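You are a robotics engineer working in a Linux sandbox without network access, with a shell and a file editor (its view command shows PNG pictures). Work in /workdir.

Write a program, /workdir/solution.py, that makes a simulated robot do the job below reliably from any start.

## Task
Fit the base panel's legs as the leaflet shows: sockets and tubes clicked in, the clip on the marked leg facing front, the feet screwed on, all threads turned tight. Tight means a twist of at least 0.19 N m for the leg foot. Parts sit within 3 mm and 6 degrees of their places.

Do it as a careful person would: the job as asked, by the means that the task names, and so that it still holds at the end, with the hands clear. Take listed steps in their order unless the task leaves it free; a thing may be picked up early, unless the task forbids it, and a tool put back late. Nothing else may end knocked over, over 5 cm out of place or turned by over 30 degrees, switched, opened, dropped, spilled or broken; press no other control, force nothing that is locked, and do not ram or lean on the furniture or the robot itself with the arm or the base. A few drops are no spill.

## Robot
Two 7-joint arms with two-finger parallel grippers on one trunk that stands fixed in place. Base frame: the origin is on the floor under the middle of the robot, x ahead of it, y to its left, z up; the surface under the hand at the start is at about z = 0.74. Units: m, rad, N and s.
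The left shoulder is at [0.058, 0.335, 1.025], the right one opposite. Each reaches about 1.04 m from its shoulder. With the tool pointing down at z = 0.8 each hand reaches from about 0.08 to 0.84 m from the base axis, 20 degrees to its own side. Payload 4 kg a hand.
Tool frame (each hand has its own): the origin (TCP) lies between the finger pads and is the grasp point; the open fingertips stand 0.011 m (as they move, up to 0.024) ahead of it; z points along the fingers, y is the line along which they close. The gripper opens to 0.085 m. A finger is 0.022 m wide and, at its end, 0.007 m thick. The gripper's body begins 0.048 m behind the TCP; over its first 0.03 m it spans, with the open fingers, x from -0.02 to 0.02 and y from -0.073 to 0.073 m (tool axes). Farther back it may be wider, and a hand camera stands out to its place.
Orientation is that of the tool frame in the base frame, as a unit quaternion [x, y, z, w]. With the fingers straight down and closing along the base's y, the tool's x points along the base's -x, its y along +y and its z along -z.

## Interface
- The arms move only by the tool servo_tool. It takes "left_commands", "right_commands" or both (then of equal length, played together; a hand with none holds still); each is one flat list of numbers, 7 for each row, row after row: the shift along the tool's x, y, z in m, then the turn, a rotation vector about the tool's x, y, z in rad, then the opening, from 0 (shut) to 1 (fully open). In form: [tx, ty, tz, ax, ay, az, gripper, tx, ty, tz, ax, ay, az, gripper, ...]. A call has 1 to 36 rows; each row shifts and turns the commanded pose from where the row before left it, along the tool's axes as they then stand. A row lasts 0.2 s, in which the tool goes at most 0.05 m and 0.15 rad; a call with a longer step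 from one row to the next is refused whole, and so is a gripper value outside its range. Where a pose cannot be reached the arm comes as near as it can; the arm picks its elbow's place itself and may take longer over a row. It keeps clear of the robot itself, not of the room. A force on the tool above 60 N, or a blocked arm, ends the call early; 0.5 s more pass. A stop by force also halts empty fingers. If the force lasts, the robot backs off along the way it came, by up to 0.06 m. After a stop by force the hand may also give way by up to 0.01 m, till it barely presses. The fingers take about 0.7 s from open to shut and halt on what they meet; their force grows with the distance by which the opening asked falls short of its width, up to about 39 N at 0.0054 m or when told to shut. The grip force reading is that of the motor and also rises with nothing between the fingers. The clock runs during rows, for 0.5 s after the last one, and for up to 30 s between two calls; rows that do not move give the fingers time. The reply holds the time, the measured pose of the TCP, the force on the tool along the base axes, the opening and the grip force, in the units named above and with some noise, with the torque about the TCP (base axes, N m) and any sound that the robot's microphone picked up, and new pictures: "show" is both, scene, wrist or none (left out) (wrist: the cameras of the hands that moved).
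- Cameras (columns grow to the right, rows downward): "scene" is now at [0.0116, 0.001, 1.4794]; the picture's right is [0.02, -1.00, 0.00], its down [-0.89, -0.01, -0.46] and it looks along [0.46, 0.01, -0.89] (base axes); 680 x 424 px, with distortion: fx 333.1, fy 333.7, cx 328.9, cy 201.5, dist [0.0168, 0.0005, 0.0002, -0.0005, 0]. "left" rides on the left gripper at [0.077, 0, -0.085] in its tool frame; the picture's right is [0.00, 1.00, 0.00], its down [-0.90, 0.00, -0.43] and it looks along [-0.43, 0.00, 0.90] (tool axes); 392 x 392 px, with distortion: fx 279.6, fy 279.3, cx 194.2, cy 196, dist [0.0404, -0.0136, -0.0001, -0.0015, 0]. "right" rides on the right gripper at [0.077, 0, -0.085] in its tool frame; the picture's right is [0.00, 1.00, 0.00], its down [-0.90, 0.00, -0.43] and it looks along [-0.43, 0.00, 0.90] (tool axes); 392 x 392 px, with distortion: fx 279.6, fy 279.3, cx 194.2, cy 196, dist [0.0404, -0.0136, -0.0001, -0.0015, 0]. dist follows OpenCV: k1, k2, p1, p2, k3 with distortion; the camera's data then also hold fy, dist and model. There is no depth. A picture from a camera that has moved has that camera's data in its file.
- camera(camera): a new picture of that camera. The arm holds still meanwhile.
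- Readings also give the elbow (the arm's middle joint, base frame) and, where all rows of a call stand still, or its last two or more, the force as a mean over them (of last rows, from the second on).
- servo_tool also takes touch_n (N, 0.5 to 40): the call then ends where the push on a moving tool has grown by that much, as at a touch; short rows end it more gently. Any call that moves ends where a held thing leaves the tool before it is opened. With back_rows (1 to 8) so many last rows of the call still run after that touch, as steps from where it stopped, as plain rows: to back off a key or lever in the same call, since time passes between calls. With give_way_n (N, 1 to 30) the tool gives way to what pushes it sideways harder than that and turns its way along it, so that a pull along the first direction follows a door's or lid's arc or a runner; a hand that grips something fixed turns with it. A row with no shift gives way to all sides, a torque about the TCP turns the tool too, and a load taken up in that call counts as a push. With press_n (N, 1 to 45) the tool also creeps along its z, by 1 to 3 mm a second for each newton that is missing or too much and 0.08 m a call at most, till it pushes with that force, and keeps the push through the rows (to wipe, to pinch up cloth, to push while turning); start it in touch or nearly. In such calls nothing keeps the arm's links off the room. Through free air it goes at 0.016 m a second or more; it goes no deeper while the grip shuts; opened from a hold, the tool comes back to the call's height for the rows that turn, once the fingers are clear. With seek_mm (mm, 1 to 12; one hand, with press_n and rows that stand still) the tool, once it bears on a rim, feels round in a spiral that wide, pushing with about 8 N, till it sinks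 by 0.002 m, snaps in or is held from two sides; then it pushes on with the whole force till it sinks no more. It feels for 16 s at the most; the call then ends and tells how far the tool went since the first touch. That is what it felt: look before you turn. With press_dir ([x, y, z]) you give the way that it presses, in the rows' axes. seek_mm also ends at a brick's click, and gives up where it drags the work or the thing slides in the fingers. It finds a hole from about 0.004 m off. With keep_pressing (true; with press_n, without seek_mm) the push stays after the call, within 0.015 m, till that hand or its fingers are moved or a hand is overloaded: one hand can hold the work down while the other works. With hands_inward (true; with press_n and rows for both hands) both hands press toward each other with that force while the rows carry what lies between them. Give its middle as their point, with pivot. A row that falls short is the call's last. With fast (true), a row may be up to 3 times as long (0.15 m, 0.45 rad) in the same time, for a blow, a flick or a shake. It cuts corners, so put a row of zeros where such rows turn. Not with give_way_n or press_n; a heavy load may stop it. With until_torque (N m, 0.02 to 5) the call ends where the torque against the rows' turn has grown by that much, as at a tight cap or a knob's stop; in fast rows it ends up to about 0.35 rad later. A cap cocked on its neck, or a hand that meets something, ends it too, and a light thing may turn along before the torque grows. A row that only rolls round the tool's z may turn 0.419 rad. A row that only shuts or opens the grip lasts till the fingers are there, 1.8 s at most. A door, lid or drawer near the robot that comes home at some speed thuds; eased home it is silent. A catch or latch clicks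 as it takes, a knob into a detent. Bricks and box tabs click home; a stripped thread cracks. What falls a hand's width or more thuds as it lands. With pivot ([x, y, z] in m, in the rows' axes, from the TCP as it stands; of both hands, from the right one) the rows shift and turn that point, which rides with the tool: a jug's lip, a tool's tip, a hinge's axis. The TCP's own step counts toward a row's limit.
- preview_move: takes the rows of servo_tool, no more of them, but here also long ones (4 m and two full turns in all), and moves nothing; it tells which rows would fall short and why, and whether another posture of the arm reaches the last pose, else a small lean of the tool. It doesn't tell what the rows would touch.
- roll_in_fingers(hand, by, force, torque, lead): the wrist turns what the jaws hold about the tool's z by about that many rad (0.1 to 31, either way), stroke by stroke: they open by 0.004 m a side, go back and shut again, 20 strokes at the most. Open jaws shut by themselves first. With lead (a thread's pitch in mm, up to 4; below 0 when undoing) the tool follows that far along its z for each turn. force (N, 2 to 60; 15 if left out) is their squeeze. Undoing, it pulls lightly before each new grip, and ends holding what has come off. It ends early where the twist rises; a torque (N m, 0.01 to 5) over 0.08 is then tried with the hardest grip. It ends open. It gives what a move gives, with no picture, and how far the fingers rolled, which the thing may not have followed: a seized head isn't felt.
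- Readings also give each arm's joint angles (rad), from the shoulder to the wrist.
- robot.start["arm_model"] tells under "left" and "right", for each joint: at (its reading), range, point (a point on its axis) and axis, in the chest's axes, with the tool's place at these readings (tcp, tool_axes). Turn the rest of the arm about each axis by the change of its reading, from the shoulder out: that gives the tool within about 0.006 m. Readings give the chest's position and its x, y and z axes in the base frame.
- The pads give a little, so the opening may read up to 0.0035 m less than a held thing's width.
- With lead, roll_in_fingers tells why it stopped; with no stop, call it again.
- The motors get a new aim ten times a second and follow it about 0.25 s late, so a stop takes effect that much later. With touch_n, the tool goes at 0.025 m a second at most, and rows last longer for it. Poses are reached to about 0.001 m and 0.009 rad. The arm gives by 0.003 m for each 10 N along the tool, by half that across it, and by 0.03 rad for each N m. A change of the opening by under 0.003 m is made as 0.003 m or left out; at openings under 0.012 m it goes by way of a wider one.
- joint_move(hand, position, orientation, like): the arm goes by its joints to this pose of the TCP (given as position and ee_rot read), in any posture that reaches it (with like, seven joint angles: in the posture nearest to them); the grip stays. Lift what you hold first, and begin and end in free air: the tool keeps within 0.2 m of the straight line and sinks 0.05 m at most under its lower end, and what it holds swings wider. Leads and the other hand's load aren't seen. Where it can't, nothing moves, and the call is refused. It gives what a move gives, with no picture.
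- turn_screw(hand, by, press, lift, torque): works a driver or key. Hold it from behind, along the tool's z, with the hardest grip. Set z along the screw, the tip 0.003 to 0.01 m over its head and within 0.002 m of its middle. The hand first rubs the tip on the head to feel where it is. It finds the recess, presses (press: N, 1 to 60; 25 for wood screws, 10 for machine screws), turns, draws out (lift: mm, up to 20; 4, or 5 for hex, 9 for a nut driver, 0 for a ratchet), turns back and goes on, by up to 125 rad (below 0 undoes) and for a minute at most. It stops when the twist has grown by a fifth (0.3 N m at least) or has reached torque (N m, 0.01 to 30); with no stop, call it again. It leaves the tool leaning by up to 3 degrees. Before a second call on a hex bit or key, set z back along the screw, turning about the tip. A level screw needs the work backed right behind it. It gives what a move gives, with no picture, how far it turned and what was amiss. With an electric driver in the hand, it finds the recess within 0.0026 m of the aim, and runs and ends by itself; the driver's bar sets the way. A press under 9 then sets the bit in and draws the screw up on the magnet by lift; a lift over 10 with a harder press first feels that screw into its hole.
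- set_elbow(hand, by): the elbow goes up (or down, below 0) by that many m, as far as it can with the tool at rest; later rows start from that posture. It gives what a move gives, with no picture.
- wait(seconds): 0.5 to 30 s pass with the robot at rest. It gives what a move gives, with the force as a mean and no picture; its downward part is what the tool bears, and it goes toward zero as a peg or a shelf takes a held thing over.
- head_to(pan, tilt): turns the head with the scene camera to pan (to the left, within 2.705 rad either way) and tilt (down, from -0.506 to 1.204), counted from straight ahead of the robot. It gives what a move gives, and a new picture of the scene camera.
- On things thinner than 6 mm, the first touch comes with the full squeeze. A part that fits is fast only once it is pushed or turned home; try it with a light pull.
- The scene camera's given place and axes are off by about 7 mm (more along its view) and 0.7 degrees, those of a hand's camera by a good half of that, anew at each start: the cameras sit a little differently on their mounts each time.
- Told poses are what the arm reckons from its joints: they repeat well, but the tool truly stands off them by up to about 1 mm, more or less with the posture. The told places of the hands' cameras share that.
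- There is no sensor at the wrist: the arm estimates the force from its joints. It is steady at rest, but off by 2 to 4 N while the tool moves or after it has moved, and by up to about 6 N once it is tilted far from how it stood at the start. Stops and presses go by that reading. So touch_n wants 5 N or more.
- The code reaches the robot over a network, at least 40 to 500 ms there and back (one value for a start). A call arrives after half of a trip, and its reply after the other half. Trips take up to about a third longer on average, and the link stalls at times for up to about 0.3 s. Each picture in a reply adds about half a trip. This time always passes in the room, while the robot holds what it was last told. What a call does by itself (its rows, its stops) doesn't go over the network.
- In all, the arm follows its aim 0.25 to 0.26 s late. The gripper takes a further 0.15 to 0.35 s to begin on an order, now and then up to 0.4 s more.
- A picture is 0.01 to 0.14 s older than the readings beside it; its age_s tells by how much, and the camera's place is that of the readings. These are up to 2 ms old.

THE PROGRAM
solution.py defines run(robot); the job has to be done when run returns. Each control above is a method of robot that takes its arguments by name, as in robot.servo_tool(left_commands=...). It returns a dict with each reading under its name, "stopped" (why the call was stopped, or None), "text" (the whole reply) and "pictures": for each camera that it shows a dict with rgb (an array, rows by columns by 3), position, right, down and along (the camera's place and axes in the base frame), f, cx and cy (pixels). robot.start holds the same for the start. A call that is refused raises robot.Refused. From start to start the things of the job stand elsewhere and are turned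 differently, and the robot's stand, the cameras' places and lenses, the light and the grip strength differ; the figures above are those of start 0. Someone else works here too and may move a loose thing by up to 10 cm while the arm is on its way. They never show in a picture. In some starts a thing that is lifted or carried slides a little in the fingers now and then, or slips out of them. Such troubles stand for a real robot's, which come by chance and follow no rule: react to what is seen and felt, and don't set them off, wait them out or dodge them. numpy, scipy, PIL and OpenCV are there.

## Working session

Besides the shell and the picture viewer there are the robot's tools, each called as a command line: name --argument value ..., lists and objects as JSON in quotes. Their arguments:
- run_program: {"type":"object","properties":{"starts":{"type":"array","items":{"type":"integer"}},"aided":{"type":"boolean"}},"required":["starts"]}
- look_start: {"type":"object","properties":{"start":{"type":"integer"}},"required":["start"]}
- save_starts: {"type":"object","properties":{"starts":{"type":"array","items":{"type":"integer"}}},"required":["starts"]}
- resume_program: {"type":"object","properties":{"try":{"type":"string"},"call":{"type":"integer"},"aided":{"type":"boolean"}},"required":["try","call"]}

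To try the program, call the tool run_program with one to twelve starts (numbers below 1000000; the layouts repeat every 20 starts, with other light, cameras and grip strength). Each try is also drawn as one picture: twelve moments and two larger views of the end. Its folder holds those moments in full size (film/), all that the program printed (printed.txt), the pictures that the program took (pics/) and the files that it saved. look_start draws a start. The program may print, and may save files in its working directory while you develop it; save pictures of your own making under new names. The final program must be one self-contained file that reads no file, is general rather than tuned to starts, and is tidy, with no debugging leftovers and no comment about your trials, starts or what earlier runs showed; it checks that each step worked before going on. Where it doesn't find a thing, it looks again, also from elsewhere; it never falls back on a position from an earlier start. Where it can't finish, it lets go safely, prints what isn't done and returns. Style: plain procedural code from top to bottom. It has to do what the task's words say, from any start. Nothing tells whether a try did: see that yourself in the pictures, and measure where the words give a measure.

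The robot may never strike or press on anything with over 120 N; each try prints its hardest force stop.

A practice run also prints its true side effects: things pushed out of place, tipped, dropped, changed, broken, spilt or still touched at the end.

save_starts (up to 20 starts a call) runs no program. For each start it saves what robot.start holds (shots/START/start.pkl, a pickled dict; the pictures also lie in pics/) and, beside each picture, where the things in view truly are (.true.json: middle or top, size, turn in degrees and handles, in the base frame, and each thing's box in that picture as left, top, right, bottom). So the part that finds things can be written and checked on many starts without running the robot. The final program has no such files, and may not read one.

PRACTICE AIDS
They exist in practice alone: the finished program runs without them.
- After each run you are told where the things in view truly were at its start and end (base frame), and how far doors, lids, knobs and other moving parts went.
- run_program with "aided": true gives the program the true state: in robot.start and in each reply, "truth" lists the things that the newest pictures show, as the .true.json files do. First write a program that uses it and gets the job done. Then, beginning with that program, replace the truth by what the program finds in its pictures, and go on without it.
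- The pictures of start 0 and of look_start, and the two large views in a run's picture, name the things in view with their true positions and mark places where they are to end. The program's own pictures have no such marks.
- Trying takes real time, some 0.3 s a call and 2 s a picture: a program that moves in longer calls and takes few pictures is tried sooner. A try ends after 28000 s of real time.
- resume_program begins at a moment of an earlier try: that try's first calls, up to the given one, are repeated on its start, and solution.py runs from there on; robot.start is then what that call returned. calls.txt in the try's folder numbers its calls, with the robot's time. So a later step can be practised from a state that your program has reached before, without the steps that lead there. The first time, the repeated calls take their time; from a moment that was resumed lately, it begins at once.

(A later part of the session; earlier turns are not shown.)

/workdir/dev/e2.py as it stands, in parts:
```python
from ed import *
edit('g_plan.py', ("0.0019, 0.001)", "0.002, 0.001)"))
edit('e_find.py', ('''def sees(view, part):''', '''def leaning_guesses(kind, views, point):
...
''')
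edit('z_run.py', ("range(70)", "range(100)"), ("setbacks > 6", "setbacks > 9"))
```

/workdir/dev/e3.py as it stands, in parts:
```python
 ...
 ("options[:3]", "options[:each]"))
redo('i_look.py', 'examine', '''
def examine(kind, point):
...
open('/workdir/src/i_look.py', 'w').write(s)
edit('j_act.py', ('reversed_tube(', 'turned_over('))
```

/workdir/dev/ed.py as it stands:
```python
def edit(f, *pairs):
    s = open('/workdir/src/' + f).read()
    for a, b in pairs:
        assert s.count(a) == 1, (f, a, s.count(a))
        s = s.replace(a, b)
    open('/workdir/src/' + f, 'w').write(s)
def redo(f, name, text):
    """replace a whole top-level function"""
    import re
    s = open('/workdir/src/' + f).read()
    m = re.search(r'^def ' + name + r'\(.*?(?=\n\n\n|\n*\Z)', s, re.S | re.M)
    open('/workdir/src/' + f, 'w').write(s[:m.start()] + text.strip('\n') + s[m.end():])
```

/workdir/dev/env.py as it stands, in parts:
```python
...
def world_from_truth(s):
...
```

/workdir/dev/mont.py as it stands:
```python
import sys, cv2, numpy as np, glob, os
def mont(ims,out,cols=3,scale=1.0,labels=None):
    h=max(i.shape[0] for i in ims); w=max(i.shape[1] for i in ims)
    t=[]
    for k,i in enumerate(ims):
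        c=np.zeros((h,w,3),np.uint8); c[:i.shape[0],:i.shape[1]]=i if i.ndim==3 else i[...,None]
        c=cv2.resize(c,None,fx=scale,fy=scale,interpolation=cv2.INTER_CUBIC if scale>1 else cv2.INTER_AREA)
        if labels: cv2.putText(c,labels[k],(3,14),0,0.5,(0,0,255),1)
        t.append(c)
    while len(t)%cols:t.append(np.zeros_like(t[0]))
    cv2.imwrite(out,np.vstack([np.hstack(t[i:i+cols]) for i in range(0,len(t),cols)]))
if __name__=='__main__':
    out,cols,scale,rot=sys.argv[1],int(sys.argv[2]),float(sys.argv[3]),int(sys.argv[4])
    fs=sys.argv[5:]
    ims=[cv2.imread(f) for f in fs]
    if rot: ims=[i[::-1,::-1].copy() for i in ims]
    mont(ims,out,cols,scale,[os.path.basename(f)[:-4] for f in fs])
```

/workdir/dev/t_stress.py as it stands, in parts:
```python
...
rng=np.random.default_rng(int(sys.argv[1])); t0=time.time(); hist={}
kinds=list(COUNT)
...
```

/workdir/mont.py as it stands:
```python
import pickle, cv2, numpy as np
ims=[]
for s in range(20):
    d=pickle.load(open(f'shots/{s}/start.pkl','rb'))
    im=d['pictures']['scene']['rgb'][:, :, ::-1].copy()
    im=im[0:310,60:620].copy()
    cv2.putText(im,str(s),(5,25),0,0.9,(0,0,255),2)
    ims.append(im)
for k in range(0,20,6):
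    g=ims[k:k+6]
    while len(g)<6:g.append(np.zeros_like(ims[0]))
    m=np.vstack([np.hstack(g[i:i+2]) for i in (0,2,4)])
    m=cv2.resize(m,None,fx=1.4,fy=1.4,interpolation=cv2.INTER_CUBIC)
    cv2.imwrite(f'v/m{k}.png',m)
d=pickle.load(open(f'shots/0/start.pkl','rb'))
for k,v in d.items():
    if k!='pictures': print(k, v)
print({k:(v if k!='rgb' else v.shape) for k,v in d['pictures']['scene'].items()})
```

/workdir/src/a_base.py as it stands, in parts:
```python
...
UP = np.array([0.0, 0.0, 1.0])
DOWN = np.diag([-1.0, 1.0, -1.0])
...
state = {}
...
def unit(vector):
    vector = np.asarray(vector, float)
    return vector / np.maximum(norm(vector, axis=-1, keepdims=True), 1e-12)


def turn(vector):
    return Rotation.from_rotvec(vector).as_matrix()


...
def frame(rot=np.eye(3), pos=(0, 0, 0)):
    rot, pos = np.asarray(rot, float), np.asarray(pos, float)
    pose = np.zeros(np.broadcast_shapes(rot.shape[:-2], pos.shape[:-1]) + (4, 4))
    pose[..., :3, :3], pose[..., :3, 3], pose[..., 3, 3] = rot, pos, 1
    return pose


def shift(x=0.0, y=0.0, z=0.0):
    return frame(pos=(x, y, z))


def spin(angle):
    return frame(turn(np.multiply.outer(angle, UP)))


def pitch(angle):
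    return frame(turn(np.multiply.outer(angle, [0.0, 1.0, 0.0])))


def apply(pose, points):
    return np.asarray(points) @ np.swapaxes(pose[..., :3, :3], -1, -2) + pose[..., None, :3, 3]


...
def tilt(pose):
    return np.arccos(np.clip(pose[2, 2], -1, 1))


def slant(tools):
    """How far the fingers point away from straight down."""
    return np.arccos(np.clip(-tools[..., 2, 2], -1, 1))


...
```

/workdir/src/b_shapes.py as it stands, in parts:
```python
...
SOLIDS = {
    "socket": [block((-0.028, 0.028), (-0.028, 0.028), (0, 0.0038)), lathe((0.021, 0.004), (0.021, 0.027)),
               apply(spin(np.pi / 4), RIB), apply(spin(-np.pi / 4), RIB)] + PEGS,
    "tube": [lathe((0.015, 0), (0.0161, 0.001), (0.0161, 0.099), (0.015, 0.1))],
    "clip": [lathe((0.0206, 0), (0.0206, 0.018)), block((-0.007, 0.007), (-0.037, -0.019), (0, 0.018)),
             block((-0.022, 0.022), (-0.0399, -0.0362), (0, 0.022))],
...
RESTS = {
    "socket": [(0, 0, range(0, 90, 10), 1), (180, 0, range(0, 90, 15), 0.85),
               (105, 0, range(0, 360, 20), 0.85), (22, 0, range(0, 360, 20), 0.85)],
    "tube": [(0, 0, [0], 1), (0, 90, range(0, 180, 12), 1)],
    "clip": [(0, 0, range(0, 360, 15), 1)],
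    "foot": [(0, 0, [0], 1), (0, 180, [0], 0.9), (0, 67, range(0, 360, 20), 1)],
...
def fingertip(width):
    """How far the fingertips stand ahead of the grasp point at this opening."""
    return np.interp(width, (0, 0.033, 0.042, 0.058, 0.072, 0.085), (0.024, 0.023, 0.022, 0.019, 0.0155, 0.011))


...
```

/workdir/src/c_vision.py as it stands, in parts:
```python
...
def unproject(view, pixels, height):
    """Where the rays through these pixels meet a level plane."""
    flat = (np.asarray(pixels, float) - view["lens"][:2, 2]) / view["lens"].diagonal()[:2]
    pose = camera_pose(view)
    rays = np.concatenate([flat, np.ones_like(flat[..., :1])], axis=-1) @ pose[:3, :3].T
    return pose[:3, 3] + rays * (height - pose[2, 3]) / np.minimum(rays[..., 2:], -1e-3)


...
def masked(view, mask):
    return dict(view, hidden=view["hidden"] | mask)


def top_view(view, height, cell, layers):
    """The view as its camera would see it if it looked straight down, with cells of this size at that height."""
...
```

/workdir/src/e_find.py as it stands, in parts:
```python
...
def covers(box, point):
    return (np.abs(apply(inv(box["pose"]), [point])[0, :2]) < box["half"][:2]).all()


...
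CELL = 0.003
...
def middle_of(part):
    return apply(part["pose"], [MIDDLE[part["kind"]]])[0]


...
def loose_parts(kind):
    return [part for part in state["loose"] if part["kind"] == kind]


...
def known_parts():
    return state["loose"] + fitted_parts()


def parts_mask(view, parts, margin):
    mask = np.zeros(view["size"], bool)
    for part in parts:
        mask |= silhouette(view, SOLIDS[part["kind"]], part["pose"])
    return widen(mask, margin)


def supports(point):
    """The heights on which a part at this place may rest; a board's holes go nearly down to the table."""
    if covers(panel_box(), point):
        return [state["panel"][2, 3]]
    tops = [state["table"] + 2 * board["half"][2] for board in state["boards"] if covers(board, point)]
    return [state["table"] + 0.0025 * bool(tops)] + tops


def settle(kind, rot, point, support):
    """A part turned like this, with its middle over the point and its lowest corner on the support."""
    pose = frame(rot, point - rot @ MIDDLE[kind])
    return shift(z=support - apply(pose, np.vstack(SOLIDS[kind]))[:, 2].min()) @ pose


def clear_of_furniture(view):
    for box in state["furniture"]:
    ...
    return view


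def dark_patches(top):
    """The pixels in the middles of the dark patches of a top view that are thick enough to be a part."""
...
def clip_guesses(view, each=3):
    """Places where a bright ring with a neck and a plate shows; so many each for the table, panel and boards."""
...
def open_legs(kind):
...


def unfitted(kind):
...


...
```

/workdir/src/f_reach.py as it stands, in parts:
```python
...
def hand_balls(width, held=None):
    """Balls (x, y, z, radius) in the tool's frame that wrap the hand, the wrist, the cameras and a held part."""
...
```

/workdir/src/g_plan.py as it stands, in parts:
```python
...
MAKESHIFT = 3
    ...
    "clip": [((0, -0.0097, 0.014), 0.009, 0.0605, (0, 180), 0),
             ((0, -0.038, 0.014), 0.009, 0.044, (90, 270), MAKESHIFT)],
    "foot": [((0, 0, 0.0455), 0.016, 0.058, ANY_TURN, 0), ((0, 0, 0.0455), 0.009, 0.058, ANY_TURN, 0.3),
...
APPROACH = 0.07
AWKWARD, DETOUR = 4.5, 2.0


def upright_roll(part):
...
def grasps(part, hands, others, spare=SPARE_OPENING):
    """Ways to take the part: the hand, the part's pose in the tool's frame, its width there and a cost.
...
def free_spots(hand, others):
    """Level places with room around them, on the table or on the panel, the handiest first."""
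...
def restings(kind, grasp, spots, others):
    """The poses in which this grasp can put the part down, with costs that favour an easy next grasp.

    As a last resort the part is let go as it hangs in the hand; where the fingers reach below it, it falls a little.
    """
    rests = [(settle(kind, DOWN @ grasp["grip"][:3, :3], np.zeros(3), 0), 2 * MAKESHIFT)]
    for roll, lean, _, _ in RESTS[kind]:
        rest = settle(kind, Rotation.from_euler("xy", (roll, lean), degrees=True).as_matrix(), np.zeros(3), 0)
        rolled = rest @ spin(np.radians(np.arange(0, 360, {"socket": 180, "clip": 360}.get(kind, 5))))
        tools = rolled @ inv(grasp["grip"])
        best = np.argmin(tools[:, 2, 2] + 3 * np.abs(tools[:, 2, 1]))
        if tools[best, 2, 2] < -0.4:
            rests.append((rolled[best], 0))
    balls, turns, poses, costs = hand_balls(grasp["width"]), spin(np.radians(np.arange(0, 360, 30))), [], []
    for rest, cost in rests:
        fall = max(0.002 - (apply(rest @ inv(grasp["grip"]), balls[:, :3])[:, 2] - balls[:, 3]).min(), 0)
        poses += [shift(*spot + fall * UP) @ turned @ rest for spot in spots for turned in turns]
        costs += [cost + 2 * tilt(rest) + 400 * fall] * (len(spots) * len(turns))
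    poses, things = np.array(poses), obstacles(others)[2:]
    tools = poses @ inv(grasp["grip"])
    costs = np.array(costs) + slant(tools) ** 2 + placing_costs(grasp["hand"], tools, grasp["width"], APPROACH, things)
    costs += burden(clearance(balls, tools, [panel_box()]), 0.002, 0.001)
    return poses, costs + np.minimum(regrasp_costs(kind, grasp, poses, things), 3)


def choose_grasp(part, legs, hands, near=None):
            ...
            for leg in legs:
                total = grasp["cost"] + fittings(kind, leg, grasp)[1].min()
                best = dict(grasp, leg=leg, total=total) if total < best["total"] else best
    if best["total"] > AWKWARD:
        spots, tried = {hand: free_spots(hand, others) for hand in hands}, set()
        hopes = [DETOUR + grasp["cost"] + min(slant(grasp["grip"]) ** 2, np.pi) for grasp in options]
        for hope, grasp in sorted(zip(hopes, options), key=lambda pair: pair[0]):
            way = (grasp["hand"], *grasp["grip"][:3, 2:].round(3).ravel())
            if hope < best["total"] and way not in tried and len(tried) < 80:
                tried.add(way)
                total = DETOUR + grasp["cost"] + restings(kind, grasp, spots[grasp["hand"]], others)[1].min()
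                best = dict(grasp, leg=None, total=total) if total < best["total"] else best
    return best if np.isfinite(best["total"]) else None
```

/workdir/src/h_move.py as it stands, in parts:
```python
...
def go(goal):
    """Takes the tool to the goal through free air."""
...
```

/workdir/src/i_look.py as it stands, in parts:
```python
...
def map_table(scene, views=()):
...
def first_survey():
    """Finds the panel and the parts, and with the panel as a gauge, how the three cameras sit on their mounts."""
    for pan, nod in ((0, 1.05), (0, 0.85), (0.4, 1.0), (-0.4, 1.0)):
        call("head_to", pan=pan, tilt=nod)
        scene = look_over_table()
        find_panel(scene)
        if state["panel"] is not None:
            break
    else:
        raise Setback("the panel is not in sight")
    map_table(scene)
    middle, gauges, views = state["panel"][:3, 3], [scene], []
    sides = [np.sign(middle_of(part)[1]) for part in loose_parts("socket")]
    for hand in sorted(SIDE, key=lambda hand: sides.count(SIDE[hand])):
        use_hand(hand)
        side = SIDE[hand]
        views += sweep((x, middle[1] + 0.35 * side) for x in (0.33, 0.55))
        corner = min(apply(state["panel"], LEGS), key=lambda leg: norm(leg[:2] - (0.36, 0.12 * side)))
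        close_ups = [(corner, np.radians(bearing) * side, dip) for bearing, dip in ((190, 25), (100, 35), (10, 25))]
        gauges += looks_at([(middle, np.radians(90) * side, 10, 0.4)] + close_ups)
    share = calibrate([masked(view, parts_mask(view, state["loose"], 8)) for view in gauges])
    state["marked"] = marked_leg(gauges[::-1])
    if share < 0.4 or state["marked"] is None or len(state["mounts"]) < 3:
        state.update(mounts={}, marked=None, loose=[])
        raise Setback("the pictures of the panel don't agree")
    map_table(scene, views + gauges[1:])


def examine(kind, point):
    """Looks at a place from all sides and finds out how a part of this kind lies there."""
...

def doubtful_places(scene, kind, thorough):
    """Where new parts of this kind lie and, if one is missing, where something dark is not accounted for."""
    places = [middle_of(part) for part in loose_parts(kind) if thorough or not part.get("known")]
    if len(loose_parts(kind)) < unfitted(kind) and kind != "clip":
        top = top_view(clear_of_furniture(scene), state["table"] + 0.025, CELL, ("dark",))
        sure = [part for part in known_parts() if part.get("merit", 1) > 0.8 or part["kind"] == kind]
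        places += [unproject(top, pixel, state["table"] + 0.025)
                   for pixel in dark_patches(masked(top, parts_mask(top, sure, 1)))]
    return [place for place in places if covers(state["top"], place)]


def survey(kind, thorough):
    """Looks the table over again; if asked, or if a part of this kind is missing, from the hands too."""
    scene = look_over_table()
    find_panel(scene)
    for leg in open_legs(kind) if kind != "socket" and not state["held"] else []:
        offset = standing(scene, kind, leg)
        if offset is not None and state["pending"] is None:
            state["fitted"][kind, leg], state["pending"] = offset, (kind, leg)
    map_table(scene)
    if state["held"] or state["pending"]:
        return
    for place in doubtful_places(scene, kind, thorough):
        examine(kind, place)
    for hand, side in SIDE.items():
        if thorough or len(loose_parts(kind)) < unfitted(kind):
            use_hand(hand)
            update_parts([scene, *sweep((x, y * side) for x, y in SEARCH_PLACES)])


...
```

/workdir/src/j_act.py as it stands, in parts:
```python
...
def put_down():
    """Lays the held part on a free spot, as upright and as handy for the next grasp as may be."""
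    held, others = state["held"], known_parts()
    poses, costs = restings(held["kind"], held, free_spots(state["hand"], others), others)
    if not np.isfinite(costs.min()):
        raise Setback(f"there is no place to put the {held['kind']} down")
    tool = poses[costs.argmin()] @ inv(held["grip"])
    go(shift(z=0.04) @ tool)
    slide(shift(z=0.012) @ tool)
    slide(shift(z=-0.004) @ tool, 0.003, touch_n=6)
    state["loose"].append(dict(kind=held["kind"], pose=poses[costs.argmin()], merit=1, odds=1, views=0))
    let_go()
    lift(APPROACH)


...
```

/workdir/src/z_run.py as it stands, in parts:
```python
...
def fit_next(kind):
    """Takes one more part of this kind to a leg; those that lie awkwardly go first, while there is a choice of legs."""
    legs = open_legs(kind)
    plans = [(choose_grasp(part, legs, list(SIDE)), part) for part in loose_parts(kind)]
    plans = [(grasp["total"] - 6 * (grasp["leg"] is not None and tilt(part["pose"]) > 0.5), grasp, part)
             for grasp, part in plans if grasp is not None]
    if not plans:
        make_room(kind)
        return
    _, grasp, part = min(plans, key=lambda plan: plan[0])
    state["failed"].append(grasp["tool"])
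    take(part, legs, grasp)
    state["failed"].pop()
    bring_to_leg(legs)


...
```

```bash
cd /workdir && cat src/f_reach.py | sed -n 1,125p && cat dev/ed.py
```

```text
# ---------------------------------------------------------------- reach and clearance

UPPER_ARM, FOREARM, HAND_LENGTH = 0.4215, 0.3145, 0.3095
NEAREST, FARTHEST = 0.25, 0.727
FULL_OPENING = 0.085
LENS, SIGHT = np.array([0.077, 0.0, -0.085]), np.array([-0.431, 0.0, 0.902])

# Balls (x, y, z, radius) that wrap a carried part.
WRAPS = {
    "socket": [(0, 0, 0.01, 0.023)] + [(x, y, 0.002, 0.012) for x in (-0.02, 0.02) for y in (-0.02, 0.02)],
    "tube": [(0, 0, z, 0.018) for z in np.linspace(0.012, 0.088, 5)],
    "clip": [(0, 0, 0.009, 0.022), (-0.013, -0.036, 0.011, 0.014), (0.013, -0.036, 0.011, 0.014)],
    "foot": [(0, 0, 0.01, 0.012), (0, 0, 0.04, 0.03)],
}


def wrist_span(hand, tools):
    shoulder = state["chest"] + (0.058, 0.335 * SIDE[hand], 0)
    return tools[..., :3, 3] - HAND_LENGTH * tools[..., :3, 2] - shoulder


def posture(hand, tools, swivel=0.3):
    """Shoulder-to-wrist distance and the three wrist joints for tool poses, with the elbow up and swung out."""
    fingers, closing, span = tools[..., :3, 2], tools[..., :3, 1], wrist_span(hand, tools)
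    reach = norm(span, axis=-1, keepdims=True)
    along = span / reach
    up = unit(UP - along * along[..., 2:])
    outward = np.cos(swivel) * up + np.sin(swivel) * SIDE[hand] * np.cross(up, along)
    ahead = np.clip((reach ** 2 + UPPER_ARM ** 2 - FOREARM ** 2) / (2 * reach), -UPPER_ARM, UPPER_ARM)
    forearm = unit(span - ahead * along - np.sqrt(UPPER_ARM ** 2 - ahead ** 2) * outward)
    elbow_hinge, wrist_hinge = np.cross(along, outward), unit(np.cross(fingers, forearm))

    def angle(a, b, axis):
        return np.arctan2((np.cross(a, b) * axis).sum(axis=-1), (a * b).sum(axis=-1))

    bend = np.arccos(np.clip((forearm * fingers).sum(axis=-1), -1, 1))
    twist, roll = angle(elbow_hinge, wrist_hinge, forearm), SIDE[hand] * angle(wrist_hinge, closing, fingers)
    return reach[..., 0], twist, bend, roll


def burden(value, easy, limit):
    """0 up to the easy value, rising ever more steeply toward the limit, and infinite beyond it."""
    share = np.maximum((value - easy) / (limit - easy), 0)
    return np.where(share > 1, np.inf, share ** 2 + 2 * share ** 16)


def strain(hand, tools, any_roll=False):
    """How hard the tool poses are for the arm: 0 for easy, infinite for out of reach."""
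    total = burden(wrist_span(hand, tools)[..., 0], 0.16, 0.08)
    for swivel in (0.1, 0.45):
        reach, twist, bend, roll = posture(hand, tools, swivel)
        total = total + 0.5 * (burden(reach, 0.69, FARTHEST + 0.001) + burden(reach, 0.28, NEAREST - 0.001)
                               + burden(bend, 1.8, 2.0) + burden(bend, 0.4, 0.12) + burden(np.abs(twist), 1.5, 2.5)
                               + (0 if any_roll else burden(np.abs(roll), 2.3, 2.9)))
    return total


def hand_balls(width, held=None):
    """Balls (x, y, z, radius) in the tool's frame that wrap the hand, the wrist, the cameras and a held part."""
    y, tip = width / 2, fingertip(width)
    half = [(x, y + 0.00375, tip - z, 0.00375) for x in (-0.0078, 0, 0.0078) for z in (0.0034, 0.013, 0.023, 0.033)]
    half += [(0, y + 0.008, tip - 0.018, 0.007), (0, 0.03, -0.085, 0.028), (0.058, 0.025, -0.17, 0.028)]
    half += [(side * x, *rest) for side in (-1, 1) for x, *rest in (
        (0.006, y + 0.011, tip - 0.032, 0.009), (0.008, y + 0.015, tip - 0.048, 0.013),
        (0.006, 0.6 * y + 0.03, -0.06, 0.017), (0.008, 0.022, -0.056, 0.013), (0.008, 0.007, -0.056, 0.013))]
    middle = [(0, 0, -0.105, 0.04), (0, 0, -0.14, 0.047), (0, 0, -0.19, 0.048), (0, 0, -0.24, 0.05), (0, 0, -0.3, 0.06),
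              (0.085, 0, -0.098, 0.024), (0.055, 0, -0.12, 0.022)]
    balls = np.vstack([half, np.array(half) * (1, -1, 1, 1), middle])
    if held is not None:
        wrap_balls = np.array(WRAPS[held["kind"]], float)
        balls = np.vstack([balls, np.c_[apply(held["grip"], wrap_balls[:, :3]), wrap_balls[:, 3]]])
    return balls


def part_obstacles(part):
    """A part as boxes and cylinders; a socket's ribs and pegs are left out."""
    things = []
    for solid in SOLIDS[part["kind"]][:2 if part["kind"] == "socket" else None]:
        low, high = solid.min(axis=0), solid.max(axis=0)
        things.append(dict(pose=part["pose"] @ shift(*(low + high) / 2), half=(high - low) / 2, round=len(solid) > 8))
    return things


def obstacles(parts=None):
    """All that stands on the table, with these parts (the known ones by default), and the table itself."""
    table = dict(pose=shift(z=state["table"] - 1), half=np.array([5.0, 5.0, 1.0]))
    parts = known_parts() if parts is None else parts
    return [table, panel_box()] + state["boards"] + state["furniture"] + [o for p in parts for o in part_obstacles(p)]


def clearance(balls, tools, things):
    """For each tool pose, the least gap between the balls and the things; gaps over 0.06 m count as 0.06 m."""
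    points = apply(tools, balls[:, :3]).astype(np.float32)
    least = np.full(points.shape[:-1], 0.06, np.float32)
    for thing in things:
        middle = thing["pose"][:3, 3].astype(np.float32)
        near = ((points - middle) ** 2).sum(axis=-1) < (norm(thing["half"]) + 0.12) ** 2
        local = np.abs(apply(inv(thing["pose"]), points[near]))
        if thing.get("round"):
            excess = np.c_[np.hypot(local[:, 0], local[:, 1]), local[:, 2]] - thing["half"][1:]
        else:
            excess = local - thing["half"]
        gap = norm(np.maximum(excess, 0), axis=1) + np.minimum(excess.max(axis=1), 0)
        least[near] = np.minimum(least[near], gap - np.broadcast_to(balls[:, 3], near.shape)[near])
    return least.min(axis=-1)


def share_in_sight(tools, points, balls):
    """For each tool pose, the share of the points that its camera has in the picture and that no ball hides."""
    rays, centres = apply(inv(tools), points) - LENS, balls[:, :3] - LENS
    along = unit(rays) @ centres.T
    hidden = (along > 0.03) & (along < norm(rays, axis=-1)[..., None])
    hidden &= (centres ** 2).sum(axis=1) - along ** 2 < balls[:, 3] ** 2
    return ((unit(rays) @ SIGHT > np.cos(0.56)) & ~hidden.any(axis=-1)).mean(axis=-1)


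def lean_and_twist(pose):
    """A tool's orientation as a lean away from straight down after a twist about the vertical."""
    lean = unit(np.cross(-UP, pose[:3, 2])) * slant(pose)
    return lean, heading(turn(-lean) @ pose[:3, :3] @ DOWN)


def glide(start, end, turns=0, step=0.035):
    """Poses from one (left out) to another, with that many extra turns about the vertical."""
    (lean0, twist0), (lean1, twist1) = lean_and_twist(start), lean_and_twist(end)
def edit(f, *pairs):
    s = open('/workdir/src/' + f).read()
    for a, b in pairs:
        assert s.count(a) == 1, (f, a, s.count(a))
        s = s.replace(a, b)
    open('/workdir/src/' + f, 'w').write(s)
def redo(f, name, text):
    """replace a whole top-level function"""
    import re
    s = open('/workdir/src/' + f).read()
    m = re.search(r'^def ' + name + r'\(.*?(?=\n\n\n|\n*\Z)', s, re.S | re.M)
    open('/workdir/src/' + f, 'w').write(s[:m.start()] + text.strip('\n') + s[m.end():])
```

```bash
cd /workdir/dev && cat > t_flip.py <<'EOF'
from env import *
world_from_truth(0)
def low(balls,tool): return (apply(tool,balls[:,:3])[:,2]-balls[:,3]).min()
down=settle('clip',(pitch(np.pi)@frame(turn((np.radians(-3.8),0,0))))[:3,:3],np.zeros(3),0)
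print(np.degrees(tilt(down)), apply(down,np.vstack(SOLIDS['clip'][0]))[:,2].min())
for name,point,width,turns in (('plate',(0,-0.038,0.008),0.044,(90,270)),('long',(0,-0.0097,0.008),0.0605,(0,)),('ring',(0,0,0.008),0.041,(90,270))):
  for t in turns:
    for depth in (0.005,0.009):
      for lean in (-66,-54,-42,42,54,66):
        tool=down@shift(*point)@spin(np.radians(t))@frame(DOWN)@pitch(-np.radians(180+lean))@shift(z=depth-fingertip(width))
        balls=hand_balls(width); c=low(balls,tool)
        if c<0.0015: continue
        grip=inv(tool)@down; out=[]
        for a in range(-80,81,10):
            r=settle('clip',(frame(DOWN)@pitch(np.radians(a))@grip)[:3,:3],np.zeros(3),0)
            if tilt(r)<np.radians(95): out.append((a,round(np.degrees(tilt(r))),round(max(0.002-low(balls,r@inv(grip)),0)*1e3),'ringdown' if r[2,1]<-0.3 else 'platedown' if r[2,1]>0.3 else 'side'))
        print(name,t,depth,lean,f'clear {c*1e3:.0f}',out)
EOF
OPENBLAS_NUM_THREADS=1 python t_flip.py
```

```text
176.20000000000007 0.0052702921508882075
plate 90 0.005 -66 clear 2 [(-80, 34, 50, 'ringdown'), (-70, 44, 20, 'ringdown'), (-60, 54, 0, 'ringdown'), (-50, 64, 0, 'ringdown'), (-40, 74, 0, 'ringdown'), (-30, 84, 0, 'ringdown'), (-20, 94, 0, 'ringdown')]
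plate 90 0.005 -54 clear 3 [(-80, 46, 42, 'ringdown'), (-70, 56, 14, 'ringdown'), (-60, 66, 0, 'ringdown'), (-50, 76, 0, 'ringdown'), (-40, 86, 0, 'ringdown')]
plate 90 0.005 -42 clear 4 [(-80, 58, 36, 'ringdown'), (-70, 68, 9, 'ringdown'), (-60, 78, 0, 'ringdown'), (-50, 88, 0, 'ringdown')]
plate 90 0.005 42 clear 4 [(50, 88, 11, 'platedown'), (60, 78, 10, 'platedown'), (70, 68, 9, 'platedown'), (80, 58, 16, 'platedown')]
plate 270 0.005 -66 clear 3 [(-80, 34, 82, 'platedown'), (-70, 44, 60, 'platedown'), (-60, 54, 36, 'platedown'), (-50, 64, 12, 'platedown'), (-40, 74, 8, 'platedown'), (-30, 84, 8, 'platedown'), (-20, 94, 7, 'platedown')]
plate 270 0.005 -54 clear 3 [(-80, 46, 83, 'platedown'), (-70, 56, 61, 'platedown'), (-60, 66, 37, 'platedown'), (-50, 76, 14, 'platedown'), (-40, 86, 10, 'platedown')]
plate 270 0.005 -42 clear 4 [(-80, 58, 84, 'platedown'), (-70, 68, 62, 'platedown'), (-60, 78, 39, 'platedown'), (-50, 88, 15, 'platedown')]
plate 270 0.005 42 clear 4 [(50, 88, 0, 'ringdown'), (60, 78, 0, 'ringdown'), (70, 68, 0, 'ringdown'), (80, 58, 0, 'ringdown')]
long 0 0.005 -66 clear 2 [(-80, 34, 71, 'side'), (-70, 44, 47, 'side'), (-60, 54, 21, 'side'), (-50, 64, 0, 'side'), (-40, 74, 0, 'side'), (-30, 84, 0, 'side'), (-20, 94, 0, 'side')]
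long 0 0.005 -54 clear 3 [(-80, 46, 69, 'side'), (-70, 56, 45, 'side'), (-60, 66, 21, 'side'), (-50, 76, 0, 'side'), (-40, 86, 0, 'side')]
long 0 0.005 -42 clear 4 [(-80, 58, 67, 'side'), (-70, 68, 44, 'side'), (-60, 78, 21, 'side'), (-50, 88, 0, 'side')]
long 0 0.005 42 clear 4 [(50, 88, 0, 'side'), (60, 78, 0, 'side'), (70, 68, 0, 'side'), (80, 58, 0, 'side')]
ring 90 0.005 -66 clear 5 [(-80, 34, 72, 'ringdown'), (-70, 44, 46, 'ringdown'), (-60, 54, 21, 'ringdown'), (-50, 64, 0, 'ringdown'), (-40, 74, 0, 'ringdown'), (-30, 84, 0, 'ringdown'), (-20, 94, 0, 'ringdown')]
ring 90 0.005 -54 clear 5 [(-80, 46, 69, 'ringdown'), (-70, 56, 45, 'ringdown'), (-60, 66, 20, 'ringdown'), (-50, 76, 0, 'ringdown'), (-40, 86, 0, 'ringdown')]
ring 90 0.005 -42 clear 6 [(-80, 58, 68, 'ringdown'), (-70, 68, 44, 'ringdown'), (-60, 78, 20, 'ringdown'), (-50, 88, 0, 'ringdown')]
ring 90 0.005 42 clear 7 [(50, 88, 0, 'platedown'), (60, 78, 0, 'platedown'), (70, 68, 0, 'platedown'), (80, 58, 0, 'platedown')]
ring 90 0.009 -66 clear 4 [(-80, 34, 72, 'ringdown'), (-70, 44, 48, 'ringdown'), (-60, 54, 23, 'ringdown'), (-50, 64, 0, 'ringdown'), (-40, 74, 0, 'ringdown'), (-30, 84, 0, 'ringdown'), (-20, 94, 0, 'ringdown')]
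ring 90 0.009 -54 clear 3 [(-80, 46, 70, 'ringdown'), (-70, 56, 46, 'ringdown'), (-60, 66, 22, 'ringdown'), (-50, 76, 0, 'ringdown'), (-40, 86, 0, 'ringdown')]
ring 90 0.009 -42 clear 3 [(-80, 58, 69, 'ringdown'), (-70, 68, 46, 'ringdown'), (-60, 78, 22, 'ringdown'), (-50, 88, 0, 'ringdown')]
ring 90 0.009 42 clear 4 [(50, 88, 0, 'platedown'), (60, 78, 0, 'platedown'), (70, 68, 0, 'platedown'), (80, 58, 0, 'platedown')]
ring 270 0.005 -66 clear 5 [(-80, 34, 61, 'platedown'), (-70, 44, 33, 'platedown'), (-60, 54, 5, 'platedown'), (-50, 64, 0, 'platedown'), (-40, 74, 0, 'platedown'), (-30, 84, 0, 'platedown'), (-20, 94, 0, 'platedown')]
ring 270 0.005 -54 clear 6 [(-80, 46, 55, 'platedown'), (-70, 56, 29, 'platedown'), (-60, 66, 2, 'platedown'), (-50, 76, 0, 'platedown'), (-40, 86, 0, 'platedown')]
ring 270 0.005 -42 clear 7 [(-80, 58, 52, 'platedown'), (-70, 68, 27, 'platedown'), (-60, 78, 1, 'platedown'), (-50, 88, 0, 'platedown')]
ring 270 0.005 42 clear 6 [(50, 88, 0, 'ringdown'), (60, 78, 0, 'ringdown'), (70, 68, 0, 'ringdown'), (80, 58, 0, 'ringdown')]
ring 270 0.009 -66 clear 3 [(-80, 34, 61, 'platedown'), (-70, 44, 34, 'platedown'), (-60, 54, 7, 'platedown'), (-50, 64, 0, 'platedown'), (-40, 74, 0, 'platedown'), (-30, 84, 0, 'platedown'), (-20, 94, 0, 'platedown')]
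ring 270 0.009 -54 clear 3 [(-80, 46, 56, 'platedown'), (-70, 56, 30, 'platedown'), (-60, 66, 4, 'platedown'), (-50, 76, 0, 'platedown'), (-40, 86, 0, 'platedown')]
ring 270 0.009 -42 clear 4 [(-80, 58, 52, 'platedown'), (-70, 68, 28, 'platedown'), (-60, 78, 3, 'platedown'), (-50, 88, 0, 'platedown')]
ring 270 0.009 42 clear 3 [(50, 88, 0, 'ringdown'), (60, 78, 0, 'ringdown'), (70, 68, 0, 'ringdown'), (80, 58, 1, 'ringdown')]
```

```bash
cd /workdir/dev && cat > e4.py <<'EOF'
from ed import *
edit('g_plan.py',
('''             ((0, -0.038, 0.014), 0.009, 0.044, (90, 270), MAKESHIFT)],''',
 '''             ((0, -0.038, 0.014), 0.009, 0.044, (90, 270), MAKESHIFT),
             ((0, 0, 0.008), 0.007, 0.0412, (90, 270), MAKESHIFT)],'''),
('''    As a last resort the part is let go as it hangs in the hand; where the fingers reach below it, it falls a little.
    """
    rests = [(settle(kind, DOWN @ grasp["grip"][:3, :3], np.zeros(3), 0), 2 * MAKESHIFT)]
''','''    As a last resort the part is set on an edge, as upright as may be, and tips over when it is let go.
    Where the fingers reach below it, it falls a little.
    """
    rests = [settle(kind, rot, np.zeros(3), 0)
             for rot in (frame(DOWN) @ pitch(np.radians((-60, 0, 60))) @ grasp["grip"])[:, :3, :3]]
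    rests = [(rest, 2 * MAKESHIFT + 4 * tilt(rest)) for rest in rests]
'''),
('len(tried) < 80','len(tried) < 150'))
edit('j_act.py',
('''    tool = poses[costs.argmin()] @ inv(held["grip"])
''','''    pose = poses[costs.argmin()]
    tool = pose @ inv(held["grip"])
'''),
('''pose=poses[costs.argmin()], merit=1, odds=1, views=0))''','''pose=pose, merit=1, odds=1, views=0, examined=tilt(pose) < 0.01))'''))
edit('i_look.py',
('''    map_table(scene, views + gauges[1:])
''','''    map_table(scene, views + gauges[1:])
    for part in state["loose"]:
        part["examined"] = part["views"] > 1
'''))
redo('i_look.py','doubtful_places','''
def examine_new(kind):
    """Examines the parts of this kind that have not been seen from several sides since they came to lie there."""
    for place in [middle_of(part) for part in loose_parts(kind) if not part.get("examined")]:
        examine(kind, place)


def unexplained_places(scene, kind):
    """Where something shows that is not accounted for and may be a part of this kind."""
    if kind == "clip":
        places = [middle_of(guess) for guess in clip_guesses(clear_of_furniture(scene), 1)]
    else:
        top = top_view(clear_of_furniture(scene), state["table"] + 0.025, CELL, ("dark",))
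        sure = [part for part in known_parts() if part.get("merit", 1) > 0.8 or part["kind"] == kind]
        places = [unproject(top, pixel, state["table"] + 0.025)
                  for pixel in dark_patches(masked(top, parts_mask(top, sure, 1)))]
    return [place for place in places if covers(state["top"], place)]
''')
edit('i_look.py',
('''    for place in doubtful_places(scene, kind, thorough):
        examine(kind, place)
''','''    for part in loose_parts(kind) if thorough else []:
        part["examined"] = False
    examine_new(kind)
    for place in unexplained_places(scene, kind):
        if len(loose_parts(kind)) < unfitted(kind):
            examine(kind, place)
'''))
edit('z_run.py',
('''    legs = open_legs(kind)
    plans =''','''    examine_new(kind)
    legs = open_legs(kind)
    plans ='''))
EOF
python e4.py && cd .. && python build.py && python dev/lint.py; cat dev/t_stress.py; cat dev/t_plan.py
```

```text
1966 lines
[]
unused ['run']
from env import *
rng=np.random.default_rng(int(sys.argv[1])); t0=time.time(); hist={}
kinds=list(COUNT)
while time.time()-t0<float(sys.argv[2]):
    s=int(rng.integers(20)); world_from_truth(s); state['hand']=rng.choice(list(SIDE)); state['marked']=2
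    kind=kinds[rng.integers(4)]; leg=2 if kind=='clip' else int(rng.integers(4))
    for k in kinds[:kinds.index(kind)+1]:
        for l in ([2] if k=='clip' else range(4)):
            if (k,l)!=(kind,leg): state['fitted'][k,l]=np.eye(4)
    cand=[p for p in state['loose'] if p['kind']==kind]
    if not cand: continue
    p=cand[rng.integers(len(cand))]
    state['loose']=[q for q in state['loose'] if kinds.index(q['kind'])>kinds.index(kind)]
    for _ in range(200):
        a=rng.uniform(0,7); c=middle_of(p)+rng.uniform(.03,.1)*np.array([np.cos(a),np.sin(a),0])
        roll,lean,_,_=RESTS[kind][rng.integers(len(RESTS[kind]))]
        pose=settle(kind,Rotation.from_euler('xyz',(roll,lean,rng.uniform(0,360)),degrees=True).as_matrix(),c,.74)
        W=np.array(WRAPS[kind])
        if clearance(W,pose[None],obstacles()[1:])[0]>0.002 and c[0]>0.21 and abs(c[1])<0.58: break
    else: continue
    p['pose']=pose; state['loose'].append(p); o=[]; first=f"{s} {kind} leg{leg} {c[:2].round(2)} tilt {np.degrees(tilt(pose)):.0f}"
    for n in range(7):
        pl=choose_grasp(p,[leg],list(SIDE))
        if pl is None: o.append(f'NONE gap {clearance(W,p["pose"][None],obstacles()[1:])[0]:.3f} grasps {len(grasps(p,list(SIDE),[q for q in known_parts() if q is not p]))}'); break
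        state['hand']=pl['hand']
        if pl['leg'] is not None: break
        oth=[q for q in known_parts() if q is not p]; ps,cs=restings(kind,pl,free_spots(pl['hand'],oth),oth); p['pose']=ps[cs.argmin()]
        o.append(f"{pl['hand'][0]}{np.degrees(tilt(p['pose'])):.0f}{middle_of(p)[:2].round(2)}")
    key=(kind,'none' if pl is None else len(o)); hist[key]=hist.get(key,0)+1
    if pl is None or len(o)>3: print(first,*o[:4],flush=True)
print(sorted(hist.items(),key=str))
from env import *
for s in map(int,sys.argv[1:]):
    world_from_truth(s); state["hand"]="left"; o=[]; t0=time.time()
    for kind in COUNT:
        legs=[2] if kind=='clip' else [0,1,2,3]
        while legs:
            plans=[(choose_grasp(p,legs,list(SIDE)),p) for p in state['loose'] if p['kind']==kind]
            ok=[x for x in plans if x[0]]
            if not ok: o.append(f'NO-{kind}x{len(plans)}'+str([(middle_of(p)[:2].round(2).tolist(),p['tilt']) for _,p in plans])); state['loose']=[p for p in state['loose'] if p['kind']!=kind]; state['fitted'].update({(kind,l):np.eye(4) for l in legs}); break
            pl,p=min(ok,key=lambda x:x[0]['total']-6*(x[1]['tilt']>30 and x[0]['leg'] is not None)); state['hand']=pl['hand']
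            g=inv(pl['grip']); lean=np.degrees(np.arccos(np.clip(-g[2,2],-1,1)))*np.sign(-g[2,0])
            o.append(f"{kind[0]}{pl['hand'][0].upper()}{pl['leg']}:{lean:.0f}/{pl['total']:.1f}")
            if pl['leg'] is None:
                oth=[q for q in known_parts() if q is not p]; ps,cs=restings(kind,pl,free_spots(pl['hand'],oth),oth); p['pose']=ps[cs.argmin()]; p['tilt']=np.degrees(tilt(p['pose'])); o.append(f"[{p['tilt']:.0f} {middle_of(p)[:2].round(2)}]"); assert len(o)<30,o; continue
            state['loose']=[q for q in state['loose'] if q is not p]; legs.remove(pl['leg']); state['fitted'][kind,pl['leg']]=np.eye(4)
    print(s,f'{time.time()-t0:.0f}s',*o,flush=True)
```

```bash
cd /workdir/dev && python - <<'EOF'
s=open('t_stress.py').read()
s=s.replace("kind=kinds[rng.integers(4)];","kind=kinds[rng.integers(4)] if len(sys.argv)<4 else sys.argv[3];")
s=s.replace("roll,lean,_,_=RESTS[kind][rng.integers(len(RESTS[kind]))]","roll,lean,_,_=RESTS[kind][rng.integers(len(RESTS[kind]))] if kind!='clip' else (-176.2,0,0,0)")
s=s.replace("""        o.append(f"{pl['hand'][0]}{np.degrees(tilt(p['pose'])):.0f}{middle_of(p)[:2].round(2)}")""",
"""        o.append(f"{pl['hand'][0]}{np.degrees(tilt(p['pose'])):.0f}{middle_of(p)[:2].round(2)}c{pl['total']:.1f}")
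        if kind=='clip' and tilt(p['pose'])<1.15:
            ln=unit(np.cross(p['pose'][:3,2],UP))*tilt(p['pose']); p['pose']=settle(kind,turn(ln)@p['pose'][:3,:3],middle_of(p),supports(middle_of(p))[0])""")
s=s.replace("if pl is None or len(o)>3: print","if pl is None or len(o)>3 or len(sys.argv)>4: print")
open('t_stress.py','w').write(s)
EOF
export OPENBLAS_NUM_THREADS=1; (timeout 400 python t_stress.py 5 240 > /tmp/st1.txt 2>&1 &); timeout 400 python t_stress.py 1 240 clip v | cut -c1-200; sleep 10; cat /tmp/st1.txt | cut -c1-300
```

```text
9 clip leg2 [0.4  0.48] tilt 176 l96[0.43 0.39]c23.4 l0[0.52 0.3 ]c7.0
4 clip leg2 [0.43 0.25] tilt 176 l96[0.49 0.27]c22.6 l0[0.49 0.15]c6.9
12 clip leg2 [0.54 0.52] tilt 176 l96[0.55 0.48]c23.6 l0[0.58 0.39]c7.1 l0[0.37 0.12]c2.0
16 clip leg2 [0.61 0.36] tilt 176 l96[0.58 0.39]c22.5 l0[0.61 0.3 ]c6.8
19 clip leg2 [0.54 0.49] tilt 176 l102[0.55 0.48]c23.3 l0[0.64 0.39]c9.0
0 clip leg2 [0.51 0.56] tilt 176 l96[0.55 0.36]c23.1 l0[0.58 0.36]c6.8 l0[0.37 0.12]c2.0
14 clip leg2 [0.63 0.27] tilt 176 l96[0.55 0.27]c23.1 l0[0.64 0.24]c6.9
14 clip leg2 [0.66 0.37] tilt 176 l96[0.55 0.27]c22.5 l0[0.64 0.24]c6.9
8 clip leg2 [0.75 0.34] tilt 176 l114[0.58 0.45]c24.8 l0[0.61 0.39]c7.5
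8 clip leg2 [0.65 0.36] tilt 176 l96[0.61 0.39]c22.4 l0[0.61 0.36]c6.9
9 clip leg2 [0.43 0.44] tilt 176 l102[0.43 0.39]c24.2 l0[0.52 0.3 ]c9.1
6 clip leg2 [0.51 0.44] tilt 176 l96[0.61 0.42]c23.0 l0[0.61 0.33]c6.9
1 clip leg2 [0.58 0.31] tilt 176 l96[0.64 0.42]c22.8 l0[0.61 0.36]c6.9
17 clip leg2 [0.63 0.37] tilt 176 l96[0.61 0.39]c22.6 l0[0.67 0.33]c7.0
4 clip leg2 [0.6  0.21] tilt 176 r96[0.43 0.15]c22.8 r0[ 0.4  -0.09]c6.9
12 clip leg2 [0.54 0.51] tilt 176 l96[0.55 0.48]c23.0 l0[0.58 0.39]c7.1 l0[0.37 0.12]c2.0
8 clip leg2 [0.68 0.43] tilt 176 l96[0.61 0.39]c23.5 l0[0.61 0.36]c6.9
16 clip leg2 [0.61 0.41] tilt 176 l96[0.58 0.39]c23.1 l0[0.61 0.3 ]c6.8
6 clip leg2 [0.5  0.48] tilt 176 l96[0.61 0.42]c23.0 l0[0.61 0.33]c6.9
9 clip leg2 [0.45 0.47] tilt 176 l96[0.43 0.39]c23.4 l0[0.52 0.3 ]c7.0
1 clip leg2 [0.5  0.43] tilt 176 l102[0.64 0.42]c23.9 l0[0.61 0.36]c9.0
17 clip leg2 [0.68 0.43] tilt 176 l96[0.61 0.39]c23.3 l0[0.67 0.33]c7.0
2 clip leg2 [0.51 0.51] tilt 176 l96[0.55 0.45]c22.7 l0[0.61 0.39]c6.8
11 clip leg2 [0.55 0.4 ] tilt 176 l96[0.52 0.42]c22.6 l0[0.61 0.3 ]c6.8
12 clip leg2 [0.45 0.45] tilt 176 l96[0.55 0.48]c23.0 l0[0.58 0.39]c7.1 l0[0.37 0.12]c2.0
10 clip leg2 [0.4  0.47] tilt 176 l96[0.55 0.42]c23.1 l0[0.64 0.36]c6.8
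1 clip leg2 [0.55 0.38] tilt 176 l102[0.64 0.42]c23.9 l0[0.61 0.36]c9.0
6 clip leg2 [0.55 0.55] tilt 176 l96[0.61 0.42]c22.4 l0[0.61 0.33]c6.9
15 clip leg2 [0.45 0.4 ] tilt 176 l96[0.55 0.21]c22.5 l0[0.58 0.3 ]c6.9
11 clip leg2 [0.45 0.32] tilt 176 l96[0.52 0.42]c22.6 l0[0.61 0.3 ]c6.8
11 clip leg2 [0.44 0.4 ] tilt 176 l96[0.52 0.42]c22.8 l0[0.61 0.3 ]c6.8
0 clip leg2 [0.51 0.55] tilt 176 l102[0.55 0.36]c23.3 l0[0.58 0.36]c9.0
18 clip leg2 [0.64 0.44] tilt 176 l96[0.52 0.45]c23.3 l0[0.58 0.27]c6.8
14 clip leg2 [0.56 0.26] tilt 176 l96[0.55 0.27]c23.1 l0[0.64 0.24]c6.9
7 clip leg2 [0.63 0.49] tilt 176 l108[0.49 0.33]c24.5 l0[0.49 0.33]c9.5
5 clip leg2 [0.48 0.41] tilt 176 l96[0.46 0.39]c23.4 l0[0.4  0.03]c7.1
17 clip leg2 [0.56 0.38] tilt 176 l96[0.61 0.39]c23.2 l0[0.67 0.33]c7.0
9 clip leg2 [0.32 0.54] tilt 176 l96[0.43 0.39]c22.8 l0[0.52 0.3 ]c7.0
19 clip leg2 [0.59 0.54] tilt 176 l102[0.55 0.48]c23.9 l0[0.64 0.39]c9.0
1 clip leg2 [0.58 0.4 ] tilt 176 l96[0.64 0.42]c23.1 l0[0.61 0.36]c6.9
17 clip leg2 [0.55 0.42] tilt 176 l96[0.61 0.39]c23.2 l0[0.67 0.33]c7.0
[(('clip', 2), 37), (('clip', 3), 4)]
11 socket leg3 [0.45 0.32] tilt 105 NONE gap -0.029 grasps 0
[(('clip', 2), 17), (('clip', 3), 1), (('foot', 0), 14), (('foot', 1), 4), (('foot', 2), 1), (('socket', 'none'), 1), (('socket', 0), 13), (('socket', 1), 8), (('socket', 2), 13), (('tube', 0), 15), (('tube', 1), 3)]
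```

```bash
cd /workdir/dev && python - <<'EOF'
from ed import *
edit('g_plan.py',
('''    rests = [(rest, 2 * MAKESHIFT + 4 * tilt(rest)) for rest in rests]
''','''    rests = [(rest, 2 * MAKESHIFT + 12 * (tilt(rest) > TIPS_UPRIGHT) + 8 * np.sin(tilt(rest))) for rest in rests]
'''),
('''AWKWARD, DETOUR = 4.5, 2.0
''','''AWKWARD, DETOUR = 4.5, 2.0
TIPS_UPRIGHT = 1.12  # the tilt up to which a flat part that is set on its edge falls back on its base
'''))
EOF
export OPENBLAS_NUM_THREADS=1; (timeout 400 python t_stress.py 5 150 clip v > /tmp/st1.txt 2>&1 &); timeout 400 python t_stress.py 1 150 clip v | cut -c1-200; sleep 10; cat /tmp/st1.txt | cut -c1-300
```

```text
9 clip leg2 [0.4  0.48] tilt 176 l180[0.37 0.09]c29.9 l180[0.37 0.09]c29.4 l180[0.37 0.09]c29.4 l180[0.37 0.09]c29.4
4 clip leg2 [0.43 0.25] tilt 176 l180[0.43 0.21]c29.3 l180[0.43 0.21]c29.3 l180[0.43 0.21]c29.3 l180[0.43 0.21]c29.3
12 clip leg2 [0.54 0.52] tilt 176 l180[0.37 0.12]c29.9 l180[0.37 0.12]c29.4 l180[0.37 0.12]c29.4 l180[0.37 0.12]c29.4
16 clip leg2 [0.61 0.36] tilt 176 l180[0.52 0.27]c29.3 l180[0.52 0.27]c29.3 l180[0.52 0.27]c29.3 l180[0.52 0.27]c29.3
19 clip leg2 [0.54 0.49] tilt 176 l180[0.43 0.12]c29.3 l180[0.43 0.12]c29.4 l180[0.43 0.12]c29.4 l180[0.43 0.12]c29.4
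0 clip leg2 [0.51 0.56] tilt 176 l180[0.37 0.12]c29.9 l180[0.37 0.12]c29.4 l180[0.37 0.12]c29.4 l180[0.37 0.12]c29.4
14 clip leg2 [0.63 0.27] tilt 176 l180[0.52 0.21]c29.9 l180[0.52 0.21]c29.3 l180[0.52 0.21]c29.3 l180[0.52 0.21]c29.3
[(('clip', 7), 7)]
13 clip leg2 [0.65 0.41] tilt 176 l180[0.4  0.06]c30.2 l180[0.4  0.06]c29.4 l180[0.4  0.06]c29.4 l180[0.4  0.06]c29.4
19 clip leg2 [0.53 0.51] tilt 176 l180[0.43 0.12]c29.3 l180[0.43 0.12]c29.4 l180[0.43 0.12]c29.4 l180[0.43 0.12]c29.4
0 clip leg2 [0.59 0.55] tilt 176 l180[0.37 0.12]c29.3 l180[0.37 0.12]c29.4 l180[0.37 0.12]c29.4 l180[0.37 0.12]c29.4
5 clip leg2 [0.63 0.49] tilt 176 l180[0.46 0.09]c29.3 l180[0.46 0.09]c29.4 l180[0.46 0.09]c29.4 l180[0.46 0.09]c29.4
2 clip leg2 [0.48 0.43] tilt 176 l180[0.43 0.09]c29.3 l180[0.43 0.09]c29.4 l180[0.43 0.09]c29.4 l180[0.43 0.09]c29.4
19 clip leg2 [0.55 0.57] tilt 176 l180[0.43 0.12]c29.9 l180[0.43 0.12]c29.4 l180[0.43 0.12]c29.4 l180[0.43 0.12]c29.4
[(('clip', 7), 6)]
```

```bash
cd /workdir/dev && cat > t_flip2.py <<'EOF'
from env import *
world_from_truth(4); state['hand']='left'
p=loose_parts('clip')[0]; state['loose']=[p]
for hd in (0,90,180,270):
    p['pose']=settle('clip',Rotation.from_euler('xyz',(-176.2,0,hd),degrees=True).as_matrix(),np.array([.5,.35,0]),.74)
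    G=grasps(p,['left'],[]); sp=free_spots('left',[])
    print(hd,len(G),sorted(set(round(np.degrees(slant(g['tool']))) for g in G)))
    for g in G:
        if slant(g['tool'])>0.85:
            ps,cs=restings('clip',g,sp,[]); ti=np.degrees(np.arccos(ps[:,2,2])).round()
            print('  ',g['width'],round(np.degrees(slant(g['tool']))),'camup' if g['tool'][2,0]>0 else 'camdown',round(g['cost'],1),{t:round(cs[ti==t].min(),1) for t in np.unique(ti).tolist()})
EOF
OPENBLAS_NUM_THREADS=1 python t_flip2.py | sed 's/np.float64//g'
```

```text
0 16 [2, 4, 8, 10, 14, 16, 20, 22]
90 9 [2, 4, 8, 10, 14, 16, 20, 22]
180 16 [2, 4, 8, 10, 14, 16, 20, 22]
270 6 [2, 4, 8, 10, 14, 20]
```

```bash
cd /workdir/dev && sed -i 's/((0, 0, 0.008), 0.007, 0.0412/((0, 0, 0.002), 0.007, 0.0412/' ../src/g_plan.py && OPENBLAS_NUM_THREADS=1 python t_flip2.py | sed 's/np.float64//g'
```

```text
0 35 [2, 4, 8, 10, 14, 16, 20, 22, 26, 28, 32, 34, 38, 40, 44, 46, 50, 56, 62]
   0.0412 50 camup 3.9 {66.0: (38.1), 126.0: (28.9), 174.0: (26.1)}/workdir/dev/t_flip2.py:10: RuntimeWarning: invalid value encountered in arccos
  ps,cs=restings('clip',g,sp,[]); ti=np.degrees(np.arccos(ps[:,2,2])).round()
Traceback (most recent call last):
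  File "/workdir/dev/t_flip2.py", line 11, in <module>
    print('  ',g['width'],round(np.degrees(slant(g['tool']))),'camup' if g['tool'][2,0]>0 else 'camdown',round(g['cost'],1),{t:round(cs[ti==t].min(),1) for t in np.unique(ti).tolist()})
                                                                                                                                     ~~~~~~~~~~~~~^^
ValueError: zero-size array to reduction operation minimum which has no identity
```

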